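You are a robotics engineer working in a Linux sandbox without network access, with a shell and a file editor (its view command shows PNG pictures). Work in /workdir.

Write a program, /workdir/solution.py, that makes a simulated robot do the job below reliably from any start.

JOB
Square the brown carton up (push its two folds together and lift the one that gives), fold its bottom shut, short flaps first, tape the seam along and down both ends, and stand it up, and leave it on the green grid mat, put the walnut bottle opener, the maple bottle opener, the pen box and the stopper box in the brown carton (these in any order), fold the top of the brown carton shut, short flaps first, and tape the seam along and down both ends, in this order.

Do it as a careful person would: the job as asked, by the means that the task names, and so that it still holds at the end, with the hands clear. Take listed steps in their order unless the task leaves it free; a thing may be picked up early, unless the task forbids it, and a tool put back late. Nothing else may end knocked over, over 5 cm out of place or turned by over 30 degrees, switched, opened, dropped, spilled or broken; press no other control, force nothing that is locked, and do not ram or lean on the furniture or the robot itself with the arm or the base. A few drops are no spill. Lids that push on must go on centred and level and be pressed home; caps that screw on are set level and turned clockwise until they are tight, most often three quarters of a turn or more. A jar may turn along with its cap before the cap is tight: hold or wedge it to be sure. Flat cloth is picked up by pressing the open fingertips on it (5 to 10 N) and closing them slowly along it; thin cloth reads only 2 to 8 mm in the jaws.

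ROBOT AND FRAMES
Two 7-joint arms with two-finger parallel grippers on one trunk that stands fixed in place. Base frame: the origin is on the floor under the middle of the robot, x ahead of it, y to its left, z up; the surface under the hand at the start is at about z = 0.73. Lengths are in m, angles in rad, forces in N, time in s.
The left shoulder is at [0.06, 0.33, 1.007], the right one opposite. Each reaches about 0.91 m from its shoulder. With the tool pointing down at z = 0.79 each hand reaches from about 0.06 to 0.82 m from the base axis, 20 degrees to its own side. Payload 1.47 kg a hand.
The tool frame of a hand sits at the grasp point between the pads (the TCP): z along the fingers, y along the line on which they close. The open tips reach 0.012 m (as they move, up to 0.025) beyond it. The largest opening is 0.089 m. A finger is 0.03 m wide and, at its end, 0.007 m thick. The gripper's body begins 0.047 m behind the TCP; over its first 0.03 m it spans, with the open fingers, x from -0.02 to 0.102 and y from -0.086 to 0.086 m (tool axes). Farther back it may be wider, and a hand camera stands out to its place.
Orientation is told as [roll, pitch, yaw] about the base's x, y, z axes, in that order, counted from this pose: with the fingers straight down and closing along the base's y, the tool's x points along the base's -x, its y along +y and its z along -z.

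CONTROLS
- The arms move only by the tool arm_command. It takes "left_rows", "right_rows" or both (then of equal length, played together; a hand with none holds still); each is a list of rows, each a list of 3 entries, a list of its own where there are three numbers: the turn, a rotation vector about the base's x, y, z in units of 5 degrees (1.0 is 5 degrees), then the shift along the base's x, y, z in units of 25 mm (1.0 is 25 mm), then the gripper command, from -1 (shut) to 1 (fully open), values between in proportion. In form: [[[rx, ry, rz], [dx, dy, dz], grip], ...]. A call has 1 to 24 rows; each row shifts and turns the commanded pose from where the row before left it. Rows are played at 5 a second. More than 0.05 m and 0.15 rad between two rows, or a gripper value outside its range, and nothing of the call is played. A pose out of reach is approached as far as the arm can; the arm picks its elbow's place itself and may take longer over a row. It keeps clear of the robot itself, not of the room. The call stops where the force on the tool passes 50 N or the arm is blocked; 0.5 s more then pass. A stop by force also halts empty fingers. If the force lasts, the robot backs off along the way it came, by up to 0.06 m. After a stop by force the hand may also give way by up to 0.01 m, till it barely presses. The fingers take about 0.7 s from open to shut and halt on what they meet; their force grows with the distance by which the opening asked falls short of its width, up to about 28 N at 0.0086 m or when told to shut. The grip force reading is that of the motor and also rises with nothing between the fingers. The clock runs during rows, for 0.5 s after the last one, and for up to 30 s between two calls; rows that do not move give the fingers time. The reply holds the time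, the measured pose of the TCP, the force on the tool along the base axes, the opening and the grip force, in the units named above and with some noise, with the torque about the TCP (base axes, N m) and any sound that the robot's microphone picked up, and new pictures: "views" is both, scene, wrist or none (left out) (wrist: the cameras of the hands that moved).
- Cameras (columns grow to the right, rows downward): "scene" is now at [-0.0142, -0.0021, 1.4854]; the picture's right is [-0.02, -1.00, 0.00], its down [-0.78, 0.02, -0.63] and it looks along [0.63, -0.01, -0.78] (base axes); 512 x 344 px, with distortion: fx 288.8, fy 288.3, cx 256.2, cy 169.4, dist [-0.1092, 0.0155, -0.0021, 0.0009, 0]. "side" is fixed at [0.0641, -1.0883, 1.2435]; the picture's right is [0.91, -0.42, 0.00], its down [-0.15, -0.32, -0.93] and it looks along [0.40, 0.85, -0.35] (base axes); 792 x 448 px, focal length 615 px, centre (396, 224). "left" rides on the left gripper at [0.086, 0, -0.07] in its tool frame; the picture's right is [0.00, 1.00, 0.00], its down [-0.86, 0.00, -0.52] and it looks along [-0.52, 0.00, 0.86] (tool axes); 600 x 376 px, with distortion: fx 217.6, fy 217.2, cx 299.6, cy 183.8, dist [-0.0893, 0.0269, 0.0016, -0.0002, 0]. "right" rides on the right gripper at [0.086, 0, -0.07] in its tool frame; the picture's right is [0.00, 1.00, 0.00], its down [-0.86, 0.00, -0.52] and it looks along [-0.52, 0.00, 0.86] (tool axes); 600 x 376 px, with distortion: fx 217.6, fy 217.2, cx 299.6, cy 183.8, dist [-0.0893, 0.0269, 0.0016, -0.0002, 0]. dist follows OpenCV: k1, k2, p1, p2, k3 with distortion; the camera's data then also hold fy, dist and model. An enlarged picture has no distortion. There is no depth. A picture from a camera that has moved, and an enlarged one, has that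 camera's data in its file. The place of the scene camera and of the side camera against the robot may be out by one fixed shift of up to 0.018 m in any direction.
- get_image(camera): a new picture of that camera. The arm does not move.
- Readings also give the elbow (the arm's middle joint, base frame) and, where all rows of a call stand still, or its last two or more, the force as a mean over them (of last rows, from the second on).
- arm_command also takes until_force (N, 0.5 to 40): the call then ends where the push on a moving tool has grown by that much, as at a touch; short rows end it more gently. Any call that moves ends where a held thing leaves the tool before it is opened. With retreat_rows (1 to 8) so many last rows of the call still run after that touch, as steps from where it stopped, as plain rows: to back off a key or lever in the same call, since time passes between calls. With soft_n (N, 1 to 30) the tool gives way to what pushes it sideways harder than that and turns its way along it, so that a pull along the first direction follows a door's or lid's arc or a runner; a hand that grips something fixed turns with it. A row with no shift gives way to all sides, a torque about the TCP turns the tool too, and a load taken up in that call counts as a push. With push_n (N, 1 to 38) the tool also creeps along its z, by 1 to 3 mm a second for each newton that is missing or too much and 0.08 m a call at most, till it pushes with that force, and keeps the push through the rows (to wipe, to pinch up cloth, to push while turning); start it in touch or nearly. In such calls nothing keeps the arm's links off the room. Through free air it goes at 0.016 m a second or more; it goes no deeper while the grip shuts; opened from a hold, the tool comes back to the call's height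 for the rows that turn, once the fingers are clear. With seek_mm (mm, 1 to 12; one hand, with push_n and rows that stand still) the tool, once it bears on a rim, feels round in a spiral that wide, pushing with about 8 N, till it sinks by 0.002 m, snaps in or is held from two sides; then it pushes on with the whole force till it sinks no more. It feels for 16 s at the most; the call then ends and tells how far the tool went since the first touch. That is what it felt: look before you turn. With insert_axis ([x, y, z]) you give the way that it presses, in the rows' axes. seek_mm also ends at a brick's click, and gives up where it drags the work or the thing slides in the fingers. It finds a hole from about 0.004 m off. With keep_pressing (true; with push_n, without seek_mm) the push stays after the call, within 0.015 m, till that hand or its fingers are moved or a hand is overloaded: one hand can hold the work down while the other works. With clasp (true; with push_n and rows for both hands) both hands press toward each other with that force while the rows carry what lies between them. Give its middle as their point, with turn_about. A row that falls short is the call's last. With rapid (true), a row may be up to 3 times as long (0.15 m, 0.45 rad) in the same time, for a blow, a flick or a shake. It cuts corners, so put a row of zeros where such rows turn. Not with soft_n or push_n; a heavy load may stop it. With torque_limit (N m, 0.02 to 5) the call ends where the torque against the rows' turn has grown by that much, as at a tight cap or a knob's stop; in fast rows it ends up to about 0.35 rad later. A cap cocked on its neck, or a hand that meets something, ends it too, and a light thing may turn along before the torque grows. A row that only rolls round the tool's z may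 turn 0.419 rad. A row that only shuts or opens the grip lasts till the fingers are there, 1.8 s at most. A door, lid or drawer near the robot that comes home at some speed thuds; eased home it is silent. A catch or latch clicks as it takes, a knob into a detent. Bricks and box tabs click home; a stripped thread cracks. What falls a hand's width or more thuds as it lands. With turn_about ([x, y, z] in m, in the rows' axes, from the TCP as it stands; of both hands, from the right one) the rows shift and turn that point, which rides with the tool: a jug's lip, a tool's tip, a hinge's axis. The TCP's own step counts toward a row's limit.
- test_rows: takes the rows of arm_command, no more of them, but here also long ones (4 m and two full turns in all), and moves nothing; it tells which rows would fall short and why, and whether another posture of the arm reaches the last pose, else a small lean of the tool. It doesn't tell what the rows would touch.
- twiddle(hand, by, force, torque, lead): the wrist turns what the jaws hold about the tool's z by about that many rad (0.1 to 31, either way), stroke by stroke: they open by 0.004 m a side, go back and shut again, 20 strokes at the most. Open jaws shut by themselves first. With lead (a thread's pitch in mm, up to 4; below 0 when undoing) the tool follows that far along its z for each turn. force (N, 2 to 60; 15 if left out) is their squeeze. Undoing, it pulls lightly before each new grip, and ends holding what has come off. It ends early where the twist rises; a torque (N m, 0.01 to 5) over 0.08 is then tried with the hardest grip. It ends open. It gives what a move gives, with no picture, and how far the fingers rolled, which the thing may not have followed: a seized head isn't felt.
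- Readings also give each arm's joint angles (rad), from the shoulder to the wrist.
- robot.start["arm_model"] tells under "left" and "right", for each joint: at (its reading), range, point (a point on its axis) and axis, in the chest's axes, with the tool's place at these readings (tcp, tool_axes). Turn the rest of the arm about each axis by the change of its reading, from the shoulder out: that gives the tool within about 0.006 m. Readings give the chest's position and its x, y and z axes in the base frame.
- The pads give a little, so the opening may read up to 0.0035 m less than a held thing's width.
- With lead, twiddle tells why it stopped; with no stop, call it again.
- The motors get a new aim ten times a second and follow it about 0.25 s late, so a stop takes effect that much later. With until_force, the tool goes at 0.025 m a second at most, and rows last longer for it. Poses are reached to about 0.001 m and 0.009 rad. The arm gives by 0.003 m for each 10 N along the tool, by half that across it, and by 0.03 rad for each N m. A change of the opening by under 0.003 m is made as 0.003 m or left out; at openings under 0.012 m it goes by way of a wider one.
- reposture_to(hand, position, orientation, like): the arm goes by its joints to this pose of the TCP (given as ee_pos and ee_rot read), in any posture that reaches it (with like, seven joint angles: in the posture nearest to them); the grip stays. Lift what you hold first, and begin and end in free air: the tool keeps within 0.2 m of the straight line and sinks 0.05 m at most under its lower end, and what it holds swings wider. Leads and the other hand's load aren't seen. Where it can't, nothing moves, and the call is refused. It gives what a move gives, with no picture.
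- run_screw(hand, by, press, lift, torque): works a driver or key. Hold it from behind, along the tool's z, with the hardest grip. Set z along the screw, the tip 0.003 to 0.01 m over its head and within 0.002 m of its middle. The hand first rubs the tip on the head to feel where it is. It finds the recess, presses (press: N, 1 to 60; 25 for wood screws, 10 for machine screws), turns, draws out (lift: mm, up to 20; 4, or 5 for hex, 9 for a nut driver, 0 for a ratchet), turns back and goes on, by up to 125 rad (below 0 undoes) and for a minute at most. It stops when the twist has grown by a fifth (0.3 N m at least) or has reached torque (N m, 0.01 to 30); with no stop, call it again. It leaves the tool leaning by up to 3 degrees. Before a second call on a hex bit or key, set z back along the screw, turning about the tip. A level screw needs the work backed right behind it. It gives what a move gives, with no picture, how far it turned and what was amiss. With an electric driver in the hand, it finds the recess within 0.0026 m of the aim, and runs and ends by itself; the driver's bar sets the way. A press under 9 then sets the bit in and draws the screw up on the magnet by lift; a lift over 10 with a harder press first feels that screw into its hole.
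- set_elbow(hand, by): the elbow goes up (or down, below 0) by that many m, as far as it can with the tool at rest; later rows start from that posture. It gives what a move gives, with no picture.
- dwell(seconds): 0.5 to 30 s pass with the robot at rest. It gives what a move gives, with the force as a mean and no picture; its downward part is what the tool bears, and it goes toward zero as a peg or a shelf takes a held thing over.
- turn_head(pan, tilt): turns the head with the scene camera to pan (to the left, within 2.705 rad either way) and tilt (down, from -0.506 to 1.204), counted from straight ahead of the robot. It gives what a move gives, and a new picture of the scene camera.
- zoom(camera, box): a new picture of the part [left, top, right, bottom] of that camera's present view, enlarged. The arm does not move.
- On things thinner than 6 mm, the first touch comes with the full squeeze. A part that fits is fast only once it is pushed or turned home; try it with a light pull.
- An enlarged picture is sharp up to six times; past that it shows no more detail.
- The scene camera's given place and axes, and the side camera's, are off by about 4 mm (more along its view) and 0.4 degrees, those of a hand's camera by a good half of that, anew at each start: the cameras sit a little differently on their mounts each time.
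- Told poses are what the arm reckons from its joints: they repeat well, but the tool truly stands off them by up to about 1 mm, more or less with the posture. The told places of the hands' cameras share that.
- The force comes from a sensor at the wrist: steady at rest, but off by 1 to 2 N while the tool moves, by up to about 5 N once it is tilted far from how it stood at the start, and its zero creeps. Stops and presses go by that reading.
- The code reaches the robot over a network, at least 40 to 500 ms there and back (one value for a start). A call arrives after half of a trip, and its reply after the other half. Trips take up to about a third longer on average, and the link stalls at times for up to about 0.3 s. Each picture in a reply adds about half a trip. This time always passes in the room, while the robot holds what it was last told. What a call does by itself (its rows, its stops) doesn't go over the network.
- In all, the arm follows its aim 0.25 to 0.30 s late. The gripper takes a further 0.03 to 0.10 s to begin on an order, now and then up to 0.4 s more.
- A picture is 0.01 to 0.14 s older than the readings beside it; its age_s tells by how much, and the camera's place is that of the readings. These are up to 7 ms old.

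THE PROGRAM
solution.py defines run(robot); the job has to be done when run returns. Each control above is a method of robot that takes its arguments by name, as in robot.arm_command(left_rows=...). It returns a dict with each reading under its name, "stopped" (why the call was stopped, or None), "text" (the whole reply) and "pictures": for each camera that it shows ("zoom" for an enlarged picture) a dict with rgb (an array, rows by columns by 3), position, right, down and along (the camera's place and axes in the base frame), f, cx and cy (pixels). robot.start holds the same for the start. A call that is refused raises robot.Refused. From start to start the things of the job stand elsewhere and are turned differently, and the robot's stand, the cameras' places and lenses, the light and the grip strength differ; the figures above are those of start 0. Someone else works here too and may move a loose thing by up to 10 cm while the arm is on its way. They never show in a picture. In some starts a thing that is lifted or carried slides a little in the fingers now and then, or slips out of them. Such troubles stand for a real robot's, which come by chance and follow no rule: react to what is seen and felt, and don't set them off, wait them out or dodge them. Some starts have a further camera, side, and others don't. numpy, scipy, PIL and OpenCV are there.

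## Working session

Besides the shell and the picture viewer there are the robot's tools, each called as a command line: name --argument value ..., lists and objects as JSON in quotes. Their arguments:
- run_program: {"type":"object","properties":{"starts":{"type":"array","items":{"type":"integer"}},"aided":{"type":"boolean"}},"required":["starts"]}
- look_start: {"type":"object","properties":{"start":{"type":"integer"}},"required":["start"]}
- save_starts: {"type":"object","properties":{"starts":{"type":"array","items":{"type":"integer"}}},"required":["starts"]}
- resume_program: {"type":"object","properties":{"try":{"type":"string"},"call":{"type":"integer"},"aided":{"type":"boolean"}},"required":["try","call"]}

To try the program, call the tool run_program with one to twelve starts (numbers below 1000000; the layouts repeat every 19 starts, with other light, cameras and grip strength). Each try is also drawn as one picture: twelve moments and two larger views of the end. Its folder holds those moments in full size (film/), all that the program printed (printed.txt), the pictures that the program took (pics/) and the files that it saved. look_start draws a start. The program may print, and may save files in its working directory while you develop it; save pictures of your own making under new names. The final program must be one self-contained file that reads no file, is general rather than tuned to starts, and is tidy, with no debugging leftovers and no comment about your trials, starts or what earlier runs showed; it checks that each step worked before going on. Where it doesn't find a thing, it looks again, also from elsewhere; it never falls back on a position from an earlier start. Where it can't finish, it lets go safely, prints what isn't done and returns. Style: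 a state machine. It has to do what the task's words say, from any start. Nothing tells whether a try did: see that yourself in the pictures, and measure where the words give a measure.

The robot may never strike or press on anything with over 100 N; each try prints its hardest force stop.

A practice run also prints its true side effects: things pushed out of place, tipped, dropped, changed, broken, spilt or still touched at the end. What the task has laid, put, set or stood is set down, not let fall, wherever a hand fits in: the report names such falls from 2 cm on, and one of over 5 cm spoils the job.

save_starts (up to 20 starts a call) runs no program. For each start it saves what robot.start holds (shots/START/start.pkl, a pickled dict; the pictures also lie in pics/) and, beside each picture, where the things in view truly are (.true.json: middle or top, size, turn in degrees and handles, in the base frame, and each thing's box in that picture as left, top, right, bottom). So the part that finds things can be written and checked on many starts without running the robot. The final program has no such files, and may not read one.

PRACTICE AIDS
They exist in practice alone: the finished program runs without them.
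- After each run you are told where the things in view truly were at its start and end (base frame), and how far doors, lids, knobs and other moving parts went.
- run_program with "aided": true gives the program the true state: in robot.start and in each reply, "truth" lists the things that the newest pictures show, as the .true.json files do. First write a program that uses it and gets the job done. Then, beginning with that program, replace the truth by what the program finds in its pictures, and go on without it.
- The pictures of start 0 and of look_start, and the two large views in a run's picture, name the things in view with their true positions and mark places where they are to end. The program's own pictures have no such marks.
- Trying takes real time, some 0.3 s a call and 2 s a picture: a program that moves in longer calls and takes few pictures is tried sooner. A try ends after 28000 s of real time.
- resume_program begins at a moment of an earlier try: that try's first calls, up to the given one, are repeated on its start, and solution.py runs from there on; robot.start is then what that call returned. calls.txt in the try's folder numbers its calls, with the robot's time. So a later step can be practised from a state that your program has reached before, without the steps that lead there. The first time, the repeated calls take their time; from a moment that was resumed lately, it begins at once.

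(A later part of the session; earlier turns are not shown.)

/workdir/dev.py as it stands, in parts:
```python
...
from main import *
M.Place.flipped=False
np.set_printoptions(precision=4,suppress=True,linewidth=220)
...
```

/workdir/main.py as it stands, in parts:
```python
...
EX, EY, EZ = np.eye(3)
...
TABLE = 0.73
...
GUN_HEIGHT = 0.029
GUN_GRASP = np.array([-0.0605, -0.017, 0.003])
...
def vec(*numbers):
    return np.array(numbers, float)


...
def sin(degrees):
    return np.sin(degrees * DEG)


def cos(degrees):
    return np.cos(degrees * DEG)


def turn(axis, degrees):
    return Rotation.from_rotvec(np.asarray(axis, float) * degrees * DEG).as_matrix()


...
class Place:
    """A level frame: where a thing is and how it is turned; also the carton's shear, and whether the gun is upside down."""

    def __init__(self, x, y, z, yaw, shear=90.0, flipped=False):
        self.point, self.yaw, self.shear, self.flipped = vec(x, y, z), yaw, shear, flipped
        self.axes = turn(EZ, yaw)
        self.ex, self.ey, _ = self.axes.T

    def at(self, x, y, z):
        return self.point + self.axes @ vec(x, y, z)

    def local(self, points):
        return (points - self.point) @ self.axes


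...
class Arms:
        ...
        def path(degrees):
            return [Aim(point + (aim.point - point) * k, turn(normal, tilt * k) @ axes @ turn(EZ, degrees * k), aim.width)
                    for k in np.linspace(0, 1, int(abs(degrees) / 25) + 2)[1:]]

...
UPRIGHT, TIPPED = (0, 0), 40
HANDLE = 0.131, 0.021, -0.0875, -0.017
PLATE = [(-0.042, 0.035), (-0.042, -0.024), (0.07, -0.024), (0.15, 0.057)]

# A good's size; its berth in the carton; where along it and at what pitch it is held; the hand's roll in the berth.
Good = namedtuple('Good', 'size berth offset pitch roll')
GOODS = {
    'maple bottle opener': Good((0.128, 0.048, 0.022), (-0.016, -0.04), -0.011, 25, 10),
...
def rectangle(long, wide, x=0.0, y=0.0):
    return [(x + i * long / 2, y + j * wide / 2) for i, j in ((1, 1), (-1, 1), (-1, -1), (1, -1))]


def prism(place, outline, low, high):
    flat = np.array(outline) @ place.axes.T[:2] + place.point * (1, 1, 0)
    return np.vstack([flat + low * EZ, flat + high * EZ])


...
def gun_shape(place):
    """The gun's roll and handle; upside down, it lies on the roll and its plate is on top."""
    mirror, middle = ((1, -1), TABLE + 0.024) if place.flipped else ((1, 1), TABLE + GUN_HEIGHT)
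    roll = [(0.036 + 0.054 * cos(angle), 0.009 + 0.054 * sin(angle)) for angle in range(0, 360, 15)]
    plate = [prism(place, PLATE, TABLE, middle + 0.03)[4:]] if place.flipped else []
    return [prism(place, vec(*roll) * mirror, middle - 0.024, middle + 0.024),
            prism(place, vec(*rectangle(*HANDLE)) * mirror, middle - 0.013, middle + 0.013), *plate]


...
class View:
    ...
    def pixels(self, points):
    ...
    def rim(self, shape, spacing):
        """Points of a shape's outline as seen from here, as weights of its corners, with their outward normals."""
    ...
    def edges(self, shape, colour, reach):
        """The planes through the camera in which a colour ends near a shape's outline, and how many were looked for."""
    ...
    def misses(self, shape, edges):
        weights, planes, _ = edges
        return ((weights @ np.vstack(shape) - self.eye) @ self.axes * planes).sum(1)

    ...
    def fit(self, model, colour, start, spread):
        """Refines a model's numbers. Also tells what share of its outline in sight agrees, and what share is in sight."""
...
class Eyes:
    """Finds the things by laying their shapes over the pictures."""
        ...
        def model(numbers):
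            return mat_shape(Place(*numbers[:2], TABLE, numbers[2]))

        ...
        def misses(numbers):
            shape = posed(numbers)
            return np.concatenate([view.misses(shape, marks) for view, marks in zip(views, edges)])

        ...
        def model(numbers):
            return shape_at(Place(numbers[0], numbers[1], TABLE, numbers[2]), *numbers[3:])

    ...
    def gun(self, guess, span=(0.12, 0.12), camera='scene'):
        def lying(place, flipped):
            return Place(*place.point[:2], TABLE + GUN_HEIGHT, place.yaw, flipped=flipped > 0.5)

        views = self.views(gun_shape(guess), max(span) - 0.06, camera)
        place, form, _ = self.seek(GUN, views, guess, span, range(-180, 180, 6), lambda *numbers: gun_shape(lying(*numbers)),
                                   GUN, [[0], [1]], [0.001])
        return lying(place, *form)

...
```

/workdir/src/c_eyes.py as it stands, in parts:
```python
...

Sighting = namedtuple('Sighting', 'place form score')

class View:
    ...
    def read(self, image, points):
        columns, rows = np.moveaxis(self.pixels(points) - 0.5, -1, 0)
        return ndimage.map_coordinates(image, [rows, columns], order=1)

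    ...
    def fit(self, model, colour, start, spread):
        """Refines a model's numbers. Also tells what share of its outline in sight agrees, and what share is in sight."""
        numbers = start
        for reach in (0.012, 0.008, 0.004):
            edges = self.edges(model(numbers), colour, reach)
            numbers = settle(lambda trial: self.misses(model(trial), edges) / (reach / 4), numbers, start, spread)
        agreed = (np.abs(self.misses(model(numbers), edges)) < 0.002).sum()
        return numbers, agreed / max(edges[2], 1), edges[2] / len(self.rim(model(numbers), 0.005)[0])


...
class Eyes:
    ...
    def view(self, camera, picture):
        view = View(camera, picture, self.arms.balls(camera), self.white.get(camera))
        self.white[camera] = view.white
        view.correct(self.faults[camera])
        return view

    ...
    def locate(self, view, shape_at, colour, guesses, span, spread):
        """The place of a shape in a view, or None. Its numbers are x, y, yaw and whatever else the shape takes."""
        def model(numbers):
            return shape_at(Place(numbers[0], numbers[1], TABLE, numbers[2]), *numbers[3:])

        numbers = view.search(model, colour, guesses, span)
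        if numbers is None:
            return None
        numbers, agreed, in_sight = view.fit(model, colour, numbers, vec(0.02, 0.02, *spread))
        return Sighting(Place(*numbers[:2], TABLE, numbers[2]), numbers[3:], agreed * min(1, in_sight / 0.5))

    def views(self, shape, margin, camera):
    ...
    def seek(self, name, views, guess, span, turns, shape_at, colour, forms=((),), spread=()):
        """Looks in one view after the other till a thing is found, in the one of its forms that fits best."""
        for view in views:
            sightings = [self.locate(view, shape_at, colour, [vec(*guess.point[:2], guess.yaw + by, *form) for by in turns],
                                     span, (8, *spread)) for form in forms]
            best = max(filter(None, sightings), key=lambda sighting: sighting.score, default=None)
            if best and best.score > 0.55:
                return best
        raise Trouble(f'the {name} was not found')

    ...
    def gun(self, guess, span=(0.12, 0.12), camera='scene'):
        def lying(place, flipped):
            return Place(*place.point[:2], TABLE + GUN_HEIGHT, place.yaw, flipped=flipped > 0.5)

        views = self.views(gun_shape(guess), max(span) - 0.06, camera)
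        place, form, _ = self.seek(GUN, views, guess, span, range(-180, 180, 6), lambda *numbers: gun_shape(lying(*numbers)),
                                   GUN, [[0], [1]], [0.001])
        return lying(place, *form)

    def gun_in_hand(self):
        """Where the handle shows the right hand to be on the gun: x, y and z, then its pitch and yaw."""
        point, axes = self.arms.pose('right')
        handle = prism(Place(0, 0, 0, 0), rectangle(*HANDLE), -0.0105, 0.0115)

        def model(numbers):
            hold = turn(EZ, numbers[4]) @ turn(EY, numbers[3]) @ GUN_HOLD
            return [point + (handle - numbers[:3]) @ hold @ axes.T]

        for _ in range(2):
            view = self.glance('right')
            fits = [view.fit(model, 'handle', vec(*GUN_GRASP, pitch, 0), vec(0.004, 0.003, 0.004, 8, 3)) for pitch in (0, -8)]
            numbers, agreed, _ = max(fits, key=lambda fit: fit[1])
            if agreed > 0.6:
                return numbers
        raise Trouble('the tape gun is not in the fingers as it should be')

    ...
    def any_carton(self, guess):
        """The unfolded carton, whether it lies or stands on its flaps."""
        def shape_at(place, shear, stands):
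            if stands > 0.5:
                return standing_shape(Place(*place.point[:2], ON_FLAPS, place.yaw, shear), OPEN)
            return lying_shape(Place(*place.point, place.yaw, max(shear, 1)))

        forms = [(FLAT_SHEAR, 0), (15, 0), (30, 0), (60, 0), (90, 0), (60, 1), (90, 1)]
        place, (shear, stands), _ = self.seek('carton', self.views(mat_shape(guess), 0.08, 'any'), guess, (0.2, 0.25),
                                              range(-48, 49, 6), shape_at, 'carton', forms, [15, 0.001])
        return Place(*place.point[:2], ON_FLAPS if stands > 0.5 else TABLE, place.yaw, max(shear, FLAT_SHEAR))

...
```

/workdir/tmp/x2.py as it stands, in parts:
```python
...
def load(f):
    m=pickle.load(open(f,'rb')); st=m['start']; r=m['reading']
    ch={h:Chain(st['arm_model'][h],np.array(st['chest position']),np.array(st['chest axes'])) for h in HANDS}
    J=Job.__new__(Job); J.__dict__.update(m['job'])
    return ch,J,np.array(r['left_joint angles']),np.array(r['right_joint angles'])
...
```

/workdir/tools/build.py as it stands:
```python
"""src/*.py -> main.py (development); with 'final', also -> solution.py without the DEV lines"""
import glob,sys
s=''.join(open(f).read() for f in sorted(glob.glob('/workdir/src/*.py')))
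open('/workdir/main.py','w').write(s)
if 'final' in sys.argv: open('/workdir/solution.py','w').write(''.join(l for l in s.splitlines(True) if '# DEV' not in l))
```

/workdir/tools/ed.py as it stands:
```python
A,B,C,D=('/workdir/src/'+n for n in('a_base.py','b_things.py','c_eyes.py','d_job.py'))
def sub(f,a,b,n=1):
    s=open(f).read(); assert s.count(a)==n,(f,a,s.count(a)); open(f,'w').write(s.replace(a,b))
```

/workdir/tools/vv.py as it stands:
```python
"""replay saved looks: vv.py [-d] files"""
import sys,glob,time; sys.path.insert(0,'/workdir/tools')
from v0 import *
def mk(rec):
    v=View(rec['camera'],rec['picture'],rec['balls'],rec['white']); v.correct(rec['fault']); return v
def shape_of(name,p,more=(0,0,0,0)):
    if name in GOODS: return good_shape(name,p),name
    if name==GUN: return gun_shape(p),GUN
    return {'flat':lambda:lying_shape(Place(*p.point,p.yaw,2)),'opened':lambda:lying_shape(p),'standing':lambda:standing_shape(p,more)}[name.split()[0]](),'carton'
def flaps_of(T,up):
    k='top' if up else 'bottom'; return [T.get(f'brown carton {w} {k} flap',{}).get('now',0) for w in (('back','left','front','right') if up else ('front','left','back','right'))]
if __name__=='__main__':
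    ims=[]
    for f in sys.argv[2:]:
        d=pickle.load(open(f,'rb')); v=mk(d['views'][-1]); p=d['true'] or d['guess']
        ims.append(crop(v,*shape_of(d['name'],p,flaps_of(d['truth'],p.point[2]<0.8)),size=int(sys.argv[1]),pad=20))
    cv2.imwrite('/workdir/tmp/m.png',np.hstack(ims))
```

```bash
cd /workdir && grep -h "patch" runs/075_*/log.txt | awk '{print $2}' | sort -n | tr '\n' ' '; echo; grep -H -oE "^[0-9]+ [a-z_]+:[0-9]+|\[(pen|sto|wal|map) in [^]]*\]\]" runs/0{69,75}_*/log.txt | awk -F: '/ in /{print $1, last, $2} {last=$2}' | sed 's/runs\///; s/\/log.txt//' | awk '{k=$1" "$4; n[k]++; s[k]=s[k]" | "$2" "$3" "$6$7$8} END{for(k in n) if(n[k]>1) print k, s[k]}' | sort | cut -c1-260
```

```text
0 0 0 39 44 47 1136 1157 1166 1171 1174 1182 1190 1207 1208 1208 1208 1371 1388 1407 1435 1438 1460 1464 1494 1508 1510 1523 1557 1560 1570 1684 1694 1791 1833 1883 1905 1935 1983 2004 2018 2046 2210 
069_start100 [sto  | 210 pick [-12,-3,233]] | 226 pick [-14,0,23]]
069_start101 [map  | 174 pick [10,0,26]] | 177 stow [14,0,32]] | 178 stow [18,0,31]]
069_start101 [sto  | 194 pick [-8,-1,10]] | 208 pick [-11,0,22]]
069_start103 [pen  | 279 pick [1,1,27]] | 285 set_down [-1,2,30]]
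069_start104 [wal  | 218 pick [9,0,26]] | 226 stow [12,0,30]]
069_start107 [map  | 214 pick [10,-1,26]] | 218 stow [7,0,28]]
069_start107 [sto  | 232 pick [-10,-1,11]] | 245 pick [-13,-1,23]]
069_start108 [sto  | 196 pick [-10,-1,13]] | 209 pick [-12,-1,23]]
069_start109 [map  | 184 pick [-61,-18,133]] | 203 pick [13,0,18]]
069_start109 [wal  | 240 pick [11,0,28]] | 243 stow [13,0,33]] | 244 stow [-32,-15,127]]
069_start111 [sto  | 204 pick [-6,0,10]] | 218 pick [-12,0,23]]
069_start113 [pen  | 235 pick [0,0,24]] | 250 pick [1,0,20]]
069_start115 [map  | 173 pick [10,1,26]] | 193 pick [10,0,27]]
075_start114 [sto  | 200 pick [-15,0,23]] | 201 to_hub [-15,0,26]]
075_start116 [sto  | 210 pick [-11,-1,14]] | 223 pick [-16,0,23]]
075_start124 [map  | 192 pick [12,-1,28]] | 193 to_hub [9,-1,30]]
075_start124 [pen  | 250 pick [-82,-2,204]] | 270 pick [2,0,22]]
075_start135 [sto  | 233 pick [-21,6,120]] | 253 pick [-13,-1,13]] | 285 pick [-11,0,24]]
075_start135 [wal  | 305 pick [10,0,26]] | 306 to_hub [13,0,32]] | 309 reaching_in [19,0,31]] | 320 set_down [14,1,33]] | 332 pick [9,1,27]]
075_start147 [sto  | 210 pick [4,-1,59]] | 219 fetch [-14,-1,48]] | 232 pick [-3,0,190]]
075_start151 [pen  | 239 pick [-1,1,24]] | 273 pick [2,-1,22]]
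```

```bash
cd /workdir && cp -r src tmp/src_before_076 && cat tools/rg.py && grep -n "flipped\|FLIPPED" src/*.py tools/dry.py exp*.py | cut -c1-170; ls runs/*/v*_tape.pkl | wc -l; nproc
```

```text
"""re-run the gun finder on saved looks"""
import sys; sys.path.insert(0,'/workdir/tools')
from vv import *
from multiprocessing import Pool
def rerun(f):
    d=pickle.load(open(f,'rb')); t=d['true']; g=d['guess']; g.flipped=False; out=[]
    T=d['truth'].get('red tape gun')
    for r in d['views']:
        e=M.Eyes(None,None); v=mk(r); got=[]
        e.views=lambda *a:[v]; loc=e.locate
        def locate(*a):
            x=loc(*a); got.append(x); return x
        e.locate=locate; t0=time.time()
        try: e.gun(g,(.25,.3) if len(d['views'])>1 or r['camera']=='scene' else (.12,.12))
        except Trouble: pass
        o=''
        for x in got:
            o+=' | none' if x is None else f" | q{x.score:.2f} "+(f"{np.round((x.place.point-t.point)[:2]*1000).astype(int).tolist()} {(x.place.yaw-t.yaw+180)%360-180:.0f}" if t else f'{np.round(x.place.point[:2],3)} {x.place.yaw:.0f}')
        out.append((got[0].score if got[0] else 0,got[1].score if got[1] else 0,f"{f[5:-4]} {r['camera'][0]} t{T and T.get('tilt')}{o} {time.time()-t0:.1f}s"))
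    return out
if __name__=='__main__':
    R=sum(Pool(6).map(rerun,sys.argv[1:]),[])
    print(len(R),'margin min/5%/median',np.round(np.percentile([a-b for a,b,_ in R],[0,5,50]),2))
    for a,b,o in R:
        if a-b<0.25 or a<0.6: print(o)
src/a_base.py:33:FLIPPED_GRASP = np.array([-0.132, 0.017, 0.003])
src/a_base.py:89:    def __init__(self, x, y, z, yaw, shear=90.0, flipped=False):
src/a_base.py:90:        self.point, self.yaw, self.shear, self.flipped = vec(x, y, z), yaw, shear, flipped
src/b_things.py:62:    mirror, middle = ((1, -1), TABLE + 0.024) if place.flipped else ((1, 1), TABLE + GUN_HEIGHT)
src/b_things.py:64:    plate = [prism(place, PLATE, TABLE, middle + 0.03)[4:]] if place.flipped else []
src/b_things.py:109:    return way > 0.03 or first.flipped != second.flipped
src/b_things.py:115:    point = gun.at(*(FLIPPED_GRASP if gun.flipped else GUN_GRASP))
src/c_eyes.py:270:        def lying(place, flipped):
src/c_eyes.py:271:            return Place(*place.point[:2], TABLE + GUN_HEIGHT, place.yaw, flipped=flipped > 0.5)
src/d_job.py:104:        if 'right' in self.arms.loads and not self.gun.flipped:
src/d_job.py:485:        if gun.flipped:
335
2
```

```bash
cd /workdir && tools/py - <<'E'
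import sys; sys.path.insert(0,'/workdir/tools')
from ed import *
sub(A,'''also the carton's shear, and whether the gun is upside down."""

    def __init__(self, x, y, z, yaw, shear=90.0, flipped=False):
        self.point, self.yaw, self.shear, self.flipped = vec(x, y, z), yaw, shear, flipped''','''also the carton's shear, and the side that the gun rests on."""

    def __init__(self, x, y, z, yaw, shear=90.0, rest='plate'):
        self.point, self.yaw, self.shear, self.rest = vec(x, y, z), yaw, shear, rest''')
sub(B,'''HANDLE = 0.131, 0.021, -0.0875, -0.017
PLATE = [(-0.042, 0.035), (-0.042, -0.024), (0.07, -0.024), (0.15, 0.057)]
''','''HANDLE = 0.131, 0.021, -0.0875, -0.017
PLATE = [(-0.042, -0.035), (-0.042, 0.024), (0.07, 0.024), (0.15, -0.057)]

# What the gun may rest on: how far it is rolled about its length then, and how far its nose is raised.
RESTS = {'plate': (0, 0), 'hub': (180, 0), 'rim': (-90, 22), 'roller': (90, 7)}
''')
sub(B,'''    """The gun's roll and handle; upside down, it lies on the roll and its plate is on top."""
    mirror, middle = ((1, -1), TABLE + 0.024) if place.flipped else ((1, 1), TABLE + GUN_HEIGHT)
    roll = [(0.036 + 0.054 * cos(angle), 0.009 + 0.054 * sin(angle)) for angle in range(0, 360, 15)]
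    plate = [prism(place, PLATE, TABLE, middle + 0.03)[4:]] if place.flipped else []
    return [prism(place, vec(*roll) * mirror, middle - 0.024, middle + 0.024),
            prism(place, vec(*rectangle(*HANDLE)) * mirror, middle - 0.013, middle + 0.013), *plate]
''','''    """The gun's roll and handle, and its plate unless that is under them."""
    rolled, raised = RESTS[place.rest]
    axes = place.axes @ turn(EY, -raised) @ turn(EX, rolled)
    roll = [(0.036 + 0.054 * cos(angle), 0.009 + 0.054 * sin(angle)) for angle in range(0, 360, 15)]
    bodies = [np.array([(x, y, z) for z in levels for x, y in outline]) @ axes.T for outline, levels in
              ((roll, (-0.024, 0.024)), (rectangle(*HANDLE), (-0.013, 0.013)), (PLATE, [-GUN_HEIGHT]))]
    middle = vec(*place.point[:2], TABLE - np.vstack(bodies)[:, 2].min())
    return [middle + body for body in (bodies if rolled else bodies[:2])]
''')
sub(B,"first.flipped != second.flipped","first.rest != second.rest")
sub(B,"FLIPPED_GRASP if gun.flipped else GUN_GRASP","FLIPPED_GRASP if gun.rest == 'hub' else GUN_GRASP")
sub(C,'''        def lying(place, flipped):
            return Place(*place.point[:2], TABLE + GUN_HEIGHT, place.yaw, flipped=flipped > 0.5)
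''','''        def lying(place, rest):
            return Place(*place.point[:2], TABLE + GUN_HEIGHT, place.yaw, rest=list(RESTS)[round(rest)])
''')
sub(C,"GUN, [[0], [1]], [0.001])","GUN, [[rest] for rest in range(len(RESTS))], [0.001])")
sub(D,"and not self.gun.flipped:","and self.gun.rest == 'plate':")
sub(D,"if gun.flipped:","if gun.rest == 'hub':")
E
sed -i "s/M.Place.flipped=False/M.Place.rest='plate'/" dev.py; python3 tools/build.py
cat > tools/rg.py <<'E'
"""re-run the gun finder on saved looks, all forms: -> tmp/rg.pkl"""
import sys; sys.path.insert(0,'/workdir/tools')
from vv import *
from multiprocessing import Pool
def rerun(f):
    d=pickle.load(open(f,'rb')); t=d['true']; g=d['guess']; out=[]
    T=d['truth'].get('red tape gun')
    for r in d['views']:
        e=M.Eyes(None,None); v=mk(r); got=[]; fit=v.fit; last=[]
        def myfit(model,*a):
            x=fit(model,*a); n=len(v.rim(model(x[0]),0.005)[0]); last[:]=[x[1],x[2],n]; return x
        v.fit=myfit
        e.views=lambda *a:[v]; loc=e.locate
        def locate(*a):
            x=loc(*a); got.append(None if x is None else (x.place.point[:2],x.place.yaw,x.score,*last)); return x
        e.locate=locate; t0=time.time()
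        try: e.gun(g,(.25,.3) if len(d['views'])>1 or r['camera']=='scene' else (.12,.12))
        except Trouble: pass
        out.append((f[5:-4],r['camera'],T,got,time.time()-t0))
    return out
if __name__=='__main__':
    R=sum(Pool(2).map(rerun,sys.argv[1:]),[]); pickle.dump(R,open('tmp/rg.pkl','wb')); print(len(R),np.mean([r[4] for r in R]))
E
F=$(ls runs/069_*/v*_tape.pkl runs/070*/v*_tape.pkl runs/075_start1{14,16,17,18,21,24,35,43,47,51}/v*_tape.pkl; ls runs/075_start129/v*_tape.pkl | head -7;  ls runs/075_start140/v*_tape.pkl | head -4); echo $F | wc -w; time tools/py tools/rg.py $F
```

```text
166
180 2.087979813416799
real	3m32.789s
user	6m15.084s
sys	0m0.562s
```

```bash
cd /workdir && cat > tools/rg2.py <<'E'
import pickle,numpy as np,sys
R=pickle.load(open('tmp/rg.pkl','rb'))
S={'score':lambda g:g[2],'whole':lambda g:g[3]*g[4],'count':lambda g:g[3]*g[4]*g[5]/130,'net':lambda g:(2*g[3]-1)*g[4]*g[5]/130}
for name,f in S.items():
    m=[];bad=[]
    for n,c,T,got,_ in R:
        if not T: continue
        k={0:0,176:1,90:2}.get(T['tilt'],0)
        if got[k] is None or np.linalg.norm(got[k][0]-T['centre'][:2])>0.02:
            if name=='score' and ('113' in n or '140' in n or '129' in n or '070' in n): print('  off',n,c,T['tilt'],[g and (np.round(g[0],3).tolist(),round(g[1]),round(g[2],2)) for g in got][:3])
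            continue
        s=[f(g) if g else -9 for g in got]; d=s[k]-max(s[:k]+s[k+1:]); m.append(d)
        if d<0.06: bad.append(f'{n} {c} {k} {np.round(s,2)}')
    print(name,len(m),np.round(np.percentile(m,[0,5,50]),2),len(bad)); print('\n'.join(bad[:7]))
E
python3 tools/rg2.py
```

```text
  off 069_start113/v299_tape scene 39 [([0.713, -0.486], 22, np.float64(0.81)), ([0.715, -0.484], 41, np.float64(0.52)), ([0.693, -0.471], 44, np.float64(0.63))]
  off 069_start113/v303_tape right 39 [([0.712, -0.484], 22, np.float64(0.69)), ([0.781, -0.465], 184, np.float64(0.4)), ([0.732, -0.492], 187, np.float64(0.36))]
  off 069_start113/v412_tape right 176 [([0.676, -0.374], -80, np.float64(0.17)), ([0.643, -0.268], -94, np.float64(0.11)), ([0.668, -0.332], 6, np.float64(0.25))]
  off 075_start129/v097_tape scene 66 [([0.497, -0.478], -55, np.float64(0.35)), ([0.53, -0.543], 106, np.float64(0.69)), ([0.47, -0.46], -19, np.float64(0.21))]
  off 075_start129/v110_tape scene 124 [([0.719, -0.566], 107, np.float64(0.84)), ([0.717, -0.573], 123, np.float64(0.55)), ([0.7, -0.572], 128, np.float64(0.49))]
score 168 [-0.1   0.23  0.3 ] 1
075_start129/v114_tape right 0 [0.89 0.98 0.34 0.2 ]
whole 168 [0.11 0.23 0.27] 0

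count 168 [0.17 0.23 0.42] 0

net 168 [0.3  0.43 0.58] 0
```

```bash
cd /workdir && python3 - <<'E'
import pickle,numpy as np
R=pickle.load(open('tmp/rg.pkl','rb'))
for n,c,T,got,_ in R:
    if T and T['tilt'] in(90,176): print(n,c,T['centre'],T['yaw'],T['tilt'],[g and (np.round(g[0],3).tolist(),round(g[1]),float(round(g[2],2))) for g in got[1:]])
E
grep -n "\.fit(" src/*.py | cut -c1-200
```

```text
069_start113/v404_tape scene [0.695, -0.33, 0.757] 13.0 176 [([0.703, -0.333], 10, 0.65), ([0.673, -0.288], 27, 0.34), ([0.663, -0.319], 16, 0.42)]
069_start113/v404_tape scene [0.695, -0.33, 0.757] 13.0 176 [([0.703, -0.333], 10, 0.53), ([0.675, -0.286], 28, 0.27), ([0.657, -0.325], 12, 0.25)]
069_start113/v404_tape right [0.695, -0.33, 0.757] 13.0 176 [([0.695, -0.329], 14, 0.76), ([0.669, -0.339], 3, 0.21), ([0.619, -0.374], -168, 0.35)]
069_start113/v412_tape scene [0.695, -0.33, 0.757] 13.0 176 [([0.702, -0.333], 10, 0.64), ([0.672, -0.295], 24, 0.32), ([0.664, -0.319], 15, 0.4)]
069_start113/v412_tape scene [0.695, -0.33, 0.757] 13.0 176 [([0.703, -0.333], 10, 0.52), ([0.674, -0.286], 28, 0.26), ([0.657, -0.325], 12, 0.25)]
069_start113/v412_tape right [0.695, -0.33, 0.757] 13.0 176 [([0.643, -0.268], -94, 0.11), ([0.668, -0.332], 6, 0.25), ([0.619, -0.374], -169, 0.43)]
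069_start113/v420_tape scene [0.695, -0.33, 0.757] 13.0 176 [([0.702, -0.333], 10, 0.64), ([0.672, -0.294], 25, 0.36), ([0.663, -0.319], 16, 0.41)]
069_start113/v420_tape scene [0.695, -0.33, 0.757] 13.0 176 [([0.703, -0.333], 10, 0.54), ([0.675, -0.287], 28, 0.31), ([0.657, -0.324], 12, 0.23)]
069_start113/v420_tape right [0.695, -0.33, 0.757] 13.0 176 [([0.695, -0.329], 14, 0.87), ([0.668, -0.331], 7, 0.29), ([0.618, -0.377], -173, 0.46)]
069_start113/v428_tape scene [0.695, -0.33, 0.757] 13.0 176 [([0.703, -0.333], 10, 0.66), ([0.672, -0.294], 24, 0.36), ([0.663, -0.319], 16, 0.41)]
069_start113/v428_tape scene [0.695, -0.33, 0.757] 13.0 176 [([0.703, -0.333], 10, 0.52), ([0.674, -0.287], 28, 0.29), ([0.657, -0.325], 12, 0.23)]
069_start113/v428_tape right [0.695, -0.33, 0.757] 13.0 176 [([0.696, -0.329], 14, 0.79), ([0.669, -0.339], 3, 0.29), ([0.618, -0.38], -176, 0.38)]
069_start113/v436_tape scene [0.695, -0.33, 0.757] 13.0 176 [([0.703, -0.333], 10, 0.66), ([0.672, -0.294], 24, 0.37), ([0.663, -0.319], 16, 0.41)]
069_start113/v436_tape scene [0.695, -0.33, 0.757] 13.0 176 [([0.703, -0.333], 10, 0.54), ([0.675, -0.287], 27, 0.27), ([0.657, -0.325], 12, 0.26)]
069_start113/v436_tape right [0.695, -0.33, 0.757] 13.0 176 [([0.696, -0.329], 14, 0.74), ([0.667, -0.332], 7, 0.27), ([0.619, -0.374], -169, 0.35)]
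070_start113/v400_tape scene [0.695, -0.33, 0.757] 13.0 176 [([0.703, -0.333], 10, 0.65), ([0.672, -0.295], 24, 0.37), ([0.663, -0.319], 16, 0.41)]
070_start113/v405_tape right [0.695, -0.33, 0.757] 13.0 176 [([0.696, -0.33], 12, 0.64), ([0.687, -0.308], 15, 0.27), ([0.627, -0.343], -167, 0.25)]
070_start113/v412_tape scene [0.695, -0.33, 0.757] 13.0 176 [([0.703, -0.333], 10, 0.67), ([0.671, -0.295], 24, 0.34), ([0.663, -0.319], 15, 0.4)]
070_start113/v417_tape right [0.695, -0.33, 0.757] 13.0 176 [([0.696, -0.33], 12, 0.62), ([0.687, -0.308], 15, 0.29), ([0.681, -0.35], 179, 0.27)]
070_start113/v424_tape scene [0.695, -0.33, 0.757] 13.0 176 [([0.702, -0.333], 10, 0.67), ([0.671, -0.294], 25, 0.36), ([0.663, -0.319], 16, 0.41)]
070_start113/v429_tape right [0.695, -0.33, 0.757] 13.0 176 [([0.696, -0.33], 12, 0.62), ([0.688, -0.308], 15, 0.28), ([0.682, -0.348], 180, 0.22)]
075_start129/v101_tape right [0.527, -0.539, 0.757] 108.0 176 [([0.526, -0.529], 106, 0.62), ([0.506, -0.549], 109, 0.28), ([0.547, -0.607], -72, 0.25)]
075_start140/v155_tape scene [0.647, -0.578, 0.776] 90.0 90 [([0.71, -0.563], -174, 0.39), ([0.639, -0.577], 86, 0.7), ([0.638, -0.572], 90, 0.25)]
075_start140/v155_tape scene [0.647, -0.578, 0.776] 90.0 90 [([0.657, -0.55], -35, 0.17), ([0.64, -0.577], 84, 0.55), ([0.676, -0.544], -195, 0.32)]
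075_start140/v155_tape right [0.647, -0.578, 0.776] 90.0 90 [([0.665, -0.567], 86, 0.29), ([0.643, -0.579], 88, 0.85), ([0.689, -0.53], -191, 0.22)]
075_start140/v163_tape scene [0.647, -0.578, 0.776] 90.0 90 [([0.71, -0.563], -174, 0.39), ([0.639, -0.577], 86, 0.71), ([0.638, -0.572], 90, 0.25)]
075_start140/v163_tape scene [0.647, -0.578, 0.776] 90.0 90 [([0.657, -0.55], -34, 0.15), ([0.64, -0.577], 84, 0.54), ([0.676, -0.544], -195, 0.33)]
075_start140/v163_tape right [0.647, -0.578, 0.776] 90.0 90 [([0.664, -0.568], 85, 0.26), ([0.643, -0.579], 88, 0.82), ([0.652, -0.575], 86, 0.26)]
src/c_eyes.py:216:        own = [view.fit(model, 'mat', guess(view, rough, 0.04), vec(0.01, 0.01, 1))[0] for view in views]
src/c_eyes.py:236:        numbers, agreed, in_sight = view.fit(model, colour, numbers, vec(0.02, 0.02, *spread))
src/c_eyes.py:289:            fits = [view.fit(model, 'handle', vec(*GUN_GRASP, pitch, 0), vec(0.004, 0.003, 0.004, 8, 3)) for pitch in (0, -8)]
```

```bash
cd /workdir && tools/py - <<'E'
import sys; sys.path.insert(0,'/workdir/tools')
from ed import *
sub(B,'''    """The gun's roll and handle, and its plate unless that is under them."""''','''    """The gun's roll, its handle, the tape that runs to its roller, and its plate unless that is under them."""''')
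sub(B,'''              ((roll, (-0.024, 0.024)), (rectangle(*HANDLE), (-0.013, 0.013)), (PLATE, [-GUN_HEIGHT]))]''','''              ((roll, (-0.024, 0.024)), (rectangle(*HANDLE), (-0.013, 0.013)), (SPAN, (-0.024, 0.024)), (PLATE, [-GUN_HEIGHT]))]''')
sub(B,"bodies[:2])]","bodies[:-1])]")
sub(B,"PLATE = [","SPAN = [(0.0774, 0.0437), (0.15, -0.0433), (0.149, -0.044)]\nPLATE = [")
E
python3 tools/build.py; cp tmp/rg.pkl tmp/rg0.pkl
F=$(ls runs/069_start113/v*_tape.pkl | tail -14 | head -9; ls runs/070*/v*_tape.pkl runs/075_start1{14,16,21,24,35}/v*_tape.pkl; ls runs/075_start129/v*_tape.pkl | head -7;  ls runs/075_start140/v*_tape.pkl | head -4); tools/py tools/rg.py $F; python3 tools/rg2.py | grep -v off;  python3 - <<'E'
import pickle,numpy as np
R=pickle.load(open('tmp/rg.pkl','rb')); R0=pickle.load(open('tmp/rg0.pkl','rb')); names={r[0] for r in R}; R0=[r for r in R0 if r[0] in names]
for X in R0,R:
  for cam in 'scene','right':
    for tilt,k in (0,0),(176,1),(90,2):
        a=np.array([[g[k][2],*((g[k][0]-T['centre'][:2])*1000),(g[k][1]-T['yaw']+180)%360-180] for n,c,T,g,_ in X if T and T['tilt']==tilt and c==cam and g[k] and np.linalg.norm(g[k][0]-T['centre'][:2])<0.02])
        print(cam,tilt,len(a),'score',np.round(np.percentile(a[:,0],[0,50]),2),'err mean',np.round(a[:,1:].mean(0),1),'sd',np.round(a[:,1:].std(0),1))
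E
```

```text
60 2.4231629649798077
score 50 [0.16 0.21 0.25] 0

whole 50 [0.18 0.21 0.25] 0

count 50 [0.18 0.24 0.35] 0

net 50 [0.38 0.46 0.58] 0

scene 0 9 score [0.64 0.74] err mean [ 1.  -0.6  0.2] sd [0.7 1.3 0.2]
scene 176 3 score [0.65 0.67] err mean [ 7.7 -2.8 -2.7] sd [0.2 0.1 0. ]
scene 90 4 score [0.54 0.63] err mean [-7.7  1.  -5. ] sd [0.7 0.1 0.7]
right 0 32 score [0.66 0.7 ] err mean [1.8 0.2 0.5] sd [0.9 1.1 0.3]
right 176 4 score [0.62 0.62] err mean [ 0.5  2.6 -0.9] sd [1.1 4.4 0.4]
right 90 2 score [0.82 0.84] err mean [-4.2 -0.9 -2.1] sd [0.1 0.1 0. ]
scene 0 9 score [0.57 0.64] err mean [ 0.7 -0.6  0.2] sd [0.9 1.3 0.2]
scene 176 3 score [0.54 0.55] err mean [ 6.2 -2.8 -2.6] sd [0.1 0.  0. ]Traceback (most recent call last):
  File "<stdin>", line 7, in <module>
IndexError: too many indices for array: array is 1-dimensional, but 2 were indexed
```

```bash
cd /workdir && cat > tmp/ov.py <<'E'
import sys; sys.path.insert(0,'/workdir/tools')
from vv import *
R=pickle.load(open('tmp/rg0.pkl','rb')); ims=[]
for name,k,i in (('075_start114/v016_tape',0,0),('075_start114/v080_tape',0,0),('070_start113/v400_tape',1,0),('070_start113/v405_tape',1,0),('075_start140/v155_tape',2,0),('075_start140/v155_tape',2,2)):
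    d=pickle.load(open('runs/'+name+'.pkl','rb')); v=mk(d['views'][i]); g=[r for r in R if r[0]==name][i][3][k]
    sh=M.gun_shape(M.Place(*g[0],0,g[1],rest=list(M.RESTS)[k])); w,n=v.rim(sh,0.005); P=w@np.vstack(sh); u=v.pixels(P)
    e=v.edges(sh,M.GUN,0.004); ok=np.abs(v.misses(sh,e))<0.002; U=v.pixels(e[0][ok]@np.vstack(sh))
    lo=np.maximum(u.min(0)-15,0).astype(int); hi=(u.max(0)+15).astype(int); im=v.picture['rgb'][lo[1]:hi[1],lo[0]:hi[0]]; s=420/max(im.shape[:2]); im=cv2.resize(im,None,fx=s,fy=s,interpolation=cv2.INTER_CUBIC)
    for p in u: cv2.circle(im,tuple(((p-lo)*s).astype(int)),2,(0,0,255),-1)
    for p in U: cv2.circle(im,tuple(((p-lo)*s).astype(int)),2,(0,255,0),-1)
    t=np.zeros((422,422,3),np.uint8); t[:im.shape[0],:im.shape[1]]=im; ims.append(t)
cv2.imwrite('tmp/m.png',np.vstack([np.hstack(ims[:3]),np.hstack(ims[3:])])[...,::-1])
E
tools/py tmp/ov.py
```

```text
(no output)
```

View /workdir/tmp/m.png

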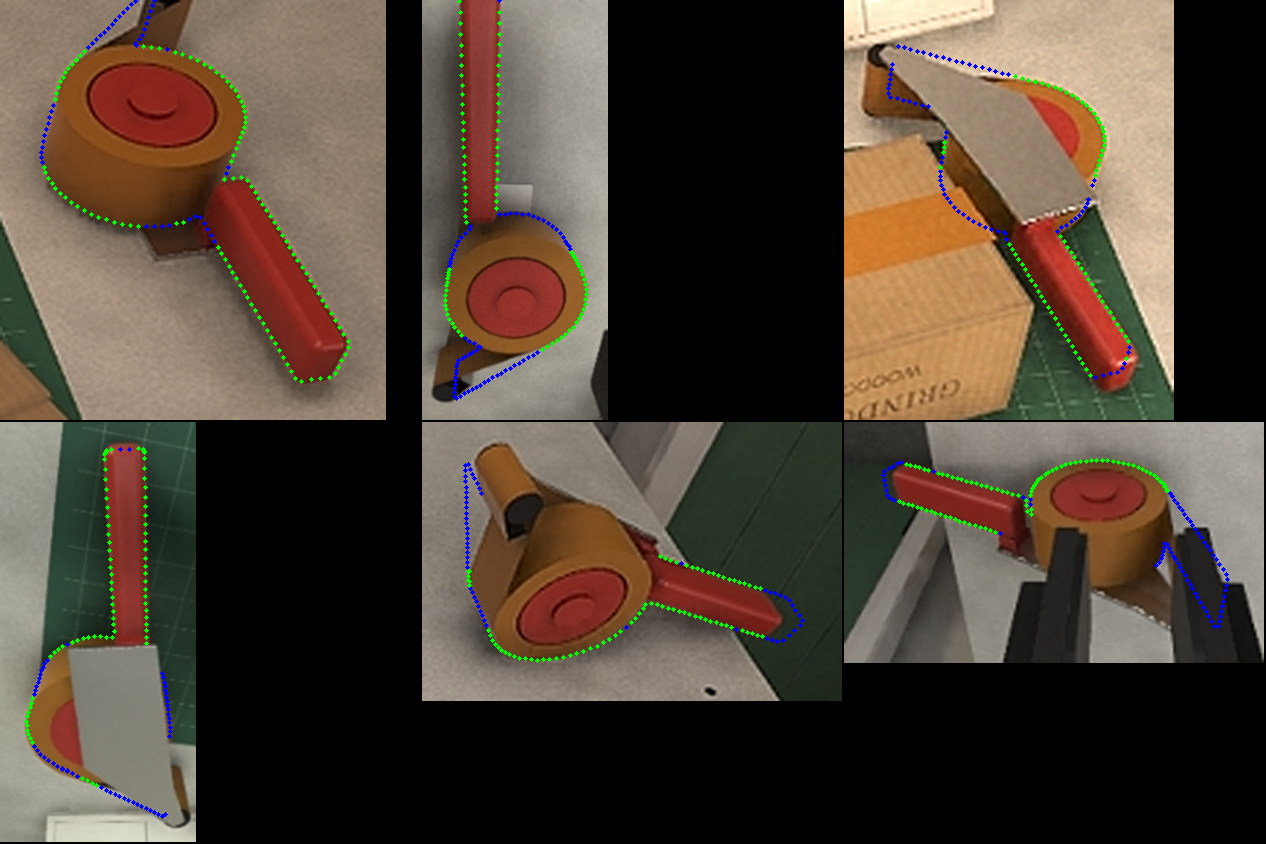

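```bash
cd /workdir && tools/py - <<'E'
import sys; sys.path.insert(0,'/workdir/tools')
from ed import *
sub(B,'''    """The gun's roll, its handle, the tape that runs to its roller, and its plate unless that is under them."""''','''    """The gun's roll and handle, and its plate unless that is under them."""''')
sub(B," (SPAN, (-0.024, 0.024)),","")
sub(B,"SPAN = [(0.0774, 0.0437), (0.15, -0.0433), (0.149, -0.044)]\n","")
sub(C,"'place form score')","'place form score weight')")
sub(C,'''        """Refines a model's numbers. Also tells what share of its outline in sight agrees, and what share is in sight."""''','''        """Refines a model's numbers. Also tells how many points of its outline agree, and how many are in sight."""''')
sub(C,'''        agreed = (np.abs(self.misses(model(numbers), edges)) < 0.002).sum()
        return numbers, agreed / max(edges[2], 1), edges[2] / len(self.rim(model(numbers), 0.005)[0])
''','''        return numbers, (np.abs(self.misses(model(numbers), edges)) < 0.002).sum(), edges[2]
''')
sub(C,'''        return Sighting(Place(*numbers[:2], TABLE, numbers[2]), numbers[3:], agreed * min(1, in_sight / 0.5))
''','''        score = agreed / max(in_sight, len(view.rim(model(numbers), 0.005)[0]) / 2)
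        return Sighting(Place(*numbers[:2], TABLE, numbers[2]), numbers[3:], score, 2 * agreed - in_sight)
''')
sub(C,'''            best = max(filter(None, sightings), key=lambda sighting: sighting.score, default=None)
            if best and best.score > 0.55:
                return best
''','''            likely = [sighting for sighting in sightings if sighting and sighting.score > 0.55]
            if likely:
                return max(likely, key=lambda sighting: sighting.weight)
''')
sub(C,'''            numbers, agreed, _ = max(fits, key=lambda fit: fit[1])
            if agreed > 0.6:
''','''            numbers, agreed, in_sight = max(fits, key=lambda fit: 2 * fit[1] - fit[2])
            if agreed > 0.6 * in_sight:
''')
s=open(C).read()
s=s.replace("place, form, _ = self.seek(","place, form, *_ = self.seek(").replace("place, (shear, stands), _ = self.seek(","place, (shear, stands), *_ = self.seek(")
open(C,'w').write(s)
E
grep -n -A2 "self.seek(" src/c_eyes.py; cat tools/dry.py | head -90
```

```text
267:        return self.seek(name, views, guess, span, turns, lambda place: good_shape(name, place), name).place
268-
269-    def gun(self, guess, span=(0.12, 0.12), camera='scene'):
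--
274:        place, form, *_ = self.seek(GUN, views, guess, span, range(-180, 180, 6), lambda *numbers: gun_shape(lying(*numbers)),
275-                                   GUN, [[rest] for rest in range(len(RESTS))], [0.001])
276-        return lying(place, *form)
--
319:        place, form, *_ = self.seek('lying carton', views, guess, (0.16, 0.16), range(-45, 46, 3), shape_at, 'carton',
320-                                   [[guess.shear]], [np.clip(guess.shear - FLAT_SHEAR, 0.01, 15)])
321-        return Place(*place.point, place.yaw, max(form[0], FLAT_SHEAR))
--
331:        place, (shear, stands), *_ = self.seek('carton', self.views(mat_shape(guess), 0.08, 'any'), guess, (0.2, 0.25),
332-                                              range(-48, 49, 6), shape_at, 'carton', forms, [15, 0.001])
333-        return Place(*place.point[:2], ON_FLAPS if stands > 0.5 else TABLE, place.yaw, max(shear, FLAT_SHEAR))
--
341:        place, form, *_ = self.seek('standing carton', views, guess, (0.12, 0.12), range(-24, 25, 4), shape_at, 'carton',
342-                                   [(guess.shear, *angles) for angles in flaps], [3 + abs(90 - guess.shear) / 3, 8, 8, 8, 8])
343-        return Place(*place.point[:2], guess.point[2], place.yaw, form[0]), form[1:]
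"""kinematic dry run with min-norm tracking: spare reach and joint limits per state"""
import warnings; warnings.simplefilter('ignore'); import sys,json,os; sys.path.insert(0,'/workdir/tools')
from layouts import things
from plan import *
from dev import tplace
import dev
class Fake:
    class Refused(Exception): pass
    def __init__(s,S,T):
        s.start=S; s.r={k:v for k,v in S.items() if k!='pictures'}; s.r.update(stopped=None,text='heard: rip snap',truth=list(T.values())); s.pose={h:(np.array(S[h+'_ee_pos']),HAND_DOWN) for h in HANDS}; s.q={h:np.array(S[h+'_joint angles']) for h in HANDS}; s.bad={}; s.state=''; s.n=0
    def where(s):
        fr=sys._getframe(1)
        while not isinstance(fr.f_locals.get('self'),M.Job): fr=fr.f_back
        return fr
    def note(s,k,v):
        fr=s.where(); J=fr.f_locals['self']; k=f"{s.state}{(J.waiting+['end'])[0][:3] if s.state in('stow','pick','fetch','seek_good') else '^'*J.upright}:{fr.f_lineno} {k}"; s.bad[k]=min(s.bad.get(k,9),v)
    def put(s,h,p,R,seed=None):
        s.pose[h]=p,R; sp=REACH-np.linalg.norm(p-WRIST*R[:,2]-CH[h].points[1])
        if sp<0.008: s.note(h[0]+'reach',sp)
        q=track(h,[Aim(p,R)],s.q[h],0.03)[-1] if seed is None else CH[h].solve(p,R,np.array(seed),ease=False)
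        if q is None:
            if sp>0.008: s.note(h[0]+'STALL',0)
        else:
            s.q[h]=q; m=np.minimum(q-CH[h].low,CH[h].high-q)
            if m.min()<0.02: s.note(h[0]+f'J{m.argmin()+1}',m.min())
        s.r[h+'_ee_pos']=p; s.r[h+'_ee_rot']=Rotation.from_matrix(R@HAND_DOWN).as_euler('xyz'); s.r[h+'_joint angles']=s.q[h]
    def arm_command(s,**k):
        fr=s.where(); J=fr.f_locals['self']
        for h in HANDS:
            p,R=s.pose[h]; rows=k.get(h+'_rows',[])
            for i,(t,d,g) in enumerate(rows):
                assert np.linalg.norm(d)<=2.0001 and np.linalg.norm(t)*5*DEG<=0.1501,(fr.f_lineno,t,d)
                p=p+np.array(d)*0.025; R=turn(t,5)@R
                if i%2==1 or i==len(rows)-1: s.put(h,p,R)
                s.r[h+'_gripper_width']=max((g+1)/2*WIDEST,{'left':0.04 if s.state in('pick','stow','fetch') else 0.003,'right':0.022 if s.state in('take_gun','lift_gun','first_end','seam','last_end','down_end','leave_seam','put_gun') else 0.003}[h])
            out=unit((s.pose[h][0]-s.pose[HANDS[h=='left']][0])); s.r[h+'_ft_force']=out*(s.n if s.state=='turn_over' else 0)
        s.n+=3*(s.state=='turn_over'); guard=False; f=sys._getframe(1)
        while f: guard|=f.f_code.co_name=='approach'; f=f.f_back
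        s.r['stopped']='touch' if k.get('until_force',5) not in(5,12) and not guard else None
        return dict(s.r)
    def reposture_to(s,hand,position,orientation,like):
        s.swings=getattr(s,'swings',0)+1; q0=s.q[hand]; s.put(hand,np.array(position),Rotation.from_euler('xyz',orientation).as_matrix()@HAND_DOWN,like); s.r['stopped']=None
        p=np.array([CH[hand].forward(q0+(s.q[hand]-q0)*k)[0] for k in np.linspace(0,1,11)]); a,b=p[0],p[-1]
        t=np.clip((p-a)@(b-a)/((b-a)@(b-a)+1e-9),0,1); d=np.linalg.norm(p-a-t[:,None]*(b-a),axis=1).max(); sink=min(a[2],b[2])-p[:,2].min()
        J=s.where().f_locals['self']; b=J.box
        if b is not None:
            lie=b.point[2]<0.74; top=(0.745 if s.state in('make_room','square') else 0.87) if lie else b.point[2]+(0.05 if s.state in('take_gun','lift_gun','put_gun','turn_over','finish','check_tape') and not(s.state=='turn_over' and J.upright) else 0.124)
            half=vec(0.125,0.2) if lie else vec(0.08,0.16 if b.shear<80 else 0.115); worst=9
            for k in np.linspace(0,1,15):
                t,R=CH[hand].forward(q0+(s.q[hand]-q0)*k)[:2]
                parts=[(0,0.04,0.015,0.012),(0,-0.04,0.015,0.012),(0,0.06,-0.055,0.025),(0,-0.06,-0.055,0.025),(0,0,-0.1,0.06),(0.085,0,-0.08,0.035),(0,0,-0.2,0.06)]
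                if hand in J.arms.loads: parts+=[(-0.196,0.034,0,0.03),(-0.09,0,0,0.06),(0.1,0,0,0.015)] if hand=='right' else[(0.075,0,0.02,0.02),(-0.075,0,0.02,0.02)]
                for x in parts:
                    w=t+R@x[:3]; o=np.r_[np.abs(b.local(w)[:2])-half,w[2]-top]; worst=min(worst,np.linalg.norm(np.maximum(o,0))-x[3],w[2]-x[3]-0.77)
            if worst<0.025: s.note(hand[0]+'CLOSE',worst)
        if d>0.2: s.note(hand[0]+'swing',0.2-d)
        if sink>0.05: s.note(hand[0]+'sink',0.05-sink)
        return dict(s.r)
def press(s,hand,way,n,free,k,most):
    d=0 if most==0.01 else 0.006 if k==3000 else 0.008; s.shift(hand,d*way); return d
GUNS=json.load(open('/workdir/tools/guns.json'))
def dry(n):
    T=things(n); r=Fake(pickle.load(open(f'/workdir/shots/{n}/start.pkl','rb')),T); m=T['green grid mat']['top']; t=T['brown carton']
    class E:
        def __init__(s,*a): s.first=True
        def __getattr__(s,k): return lambda *a,**kw:None
        def calibrate(s,v): return Place(*m,0)
        def good(s,name,guess,span=None,*a,**k): return tplace(T[name]) if span and span[0]>0.2 else guess
        def gun(s,*a,**k): return Place(*GUNS[str(n)])
        def lying_carton(s,guess,*a):
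            if s.first: s.first=False; return Place(*t['centre'][:2],TABLE,t['yaw']+90,2)
            return guess
        def standing_carton(s,guess,*a,**k): return guess,np.array(a[0])
        def gun_in_hand(s): return np.zeros(5)
        def tape_shares(s,*a): return [1,1]
    os.chdir('/workdir/tmp'); spy=dev.Spy(r)
    M.newcomer=lambda *a:True; M.Eyes=E; M.Arms.press=press; M.print=lambda *a:None; j=spy.job=M.Job(spy); st='survey'; seq=[]
    try:
        while st!='stop':
            r.state=st; old=st; st=getattr(j,st)()
            if old==st=='make_room': st='square'; seq.append('drag')
            if st=='fetch': seq.append('fetch '+j.waiting[0][:3])
    except Trouble as e: seq.append(f'TROUBLE {r.state} {e}')
    print(n,np.round(j.box.point[:2],3),r.swings,seq,'; '.join(f'{k} {v:.3f}' for k,v in r.bad.items() if ' lJ' not in k and ' rJ' not in k or '-v' in sys.argv),flush=True)
if __name__=='__main__':
    for n in (list(map(int,[a for a in sys.argv[1:] if a!='-v'])) or range(19)): dry(n)
```

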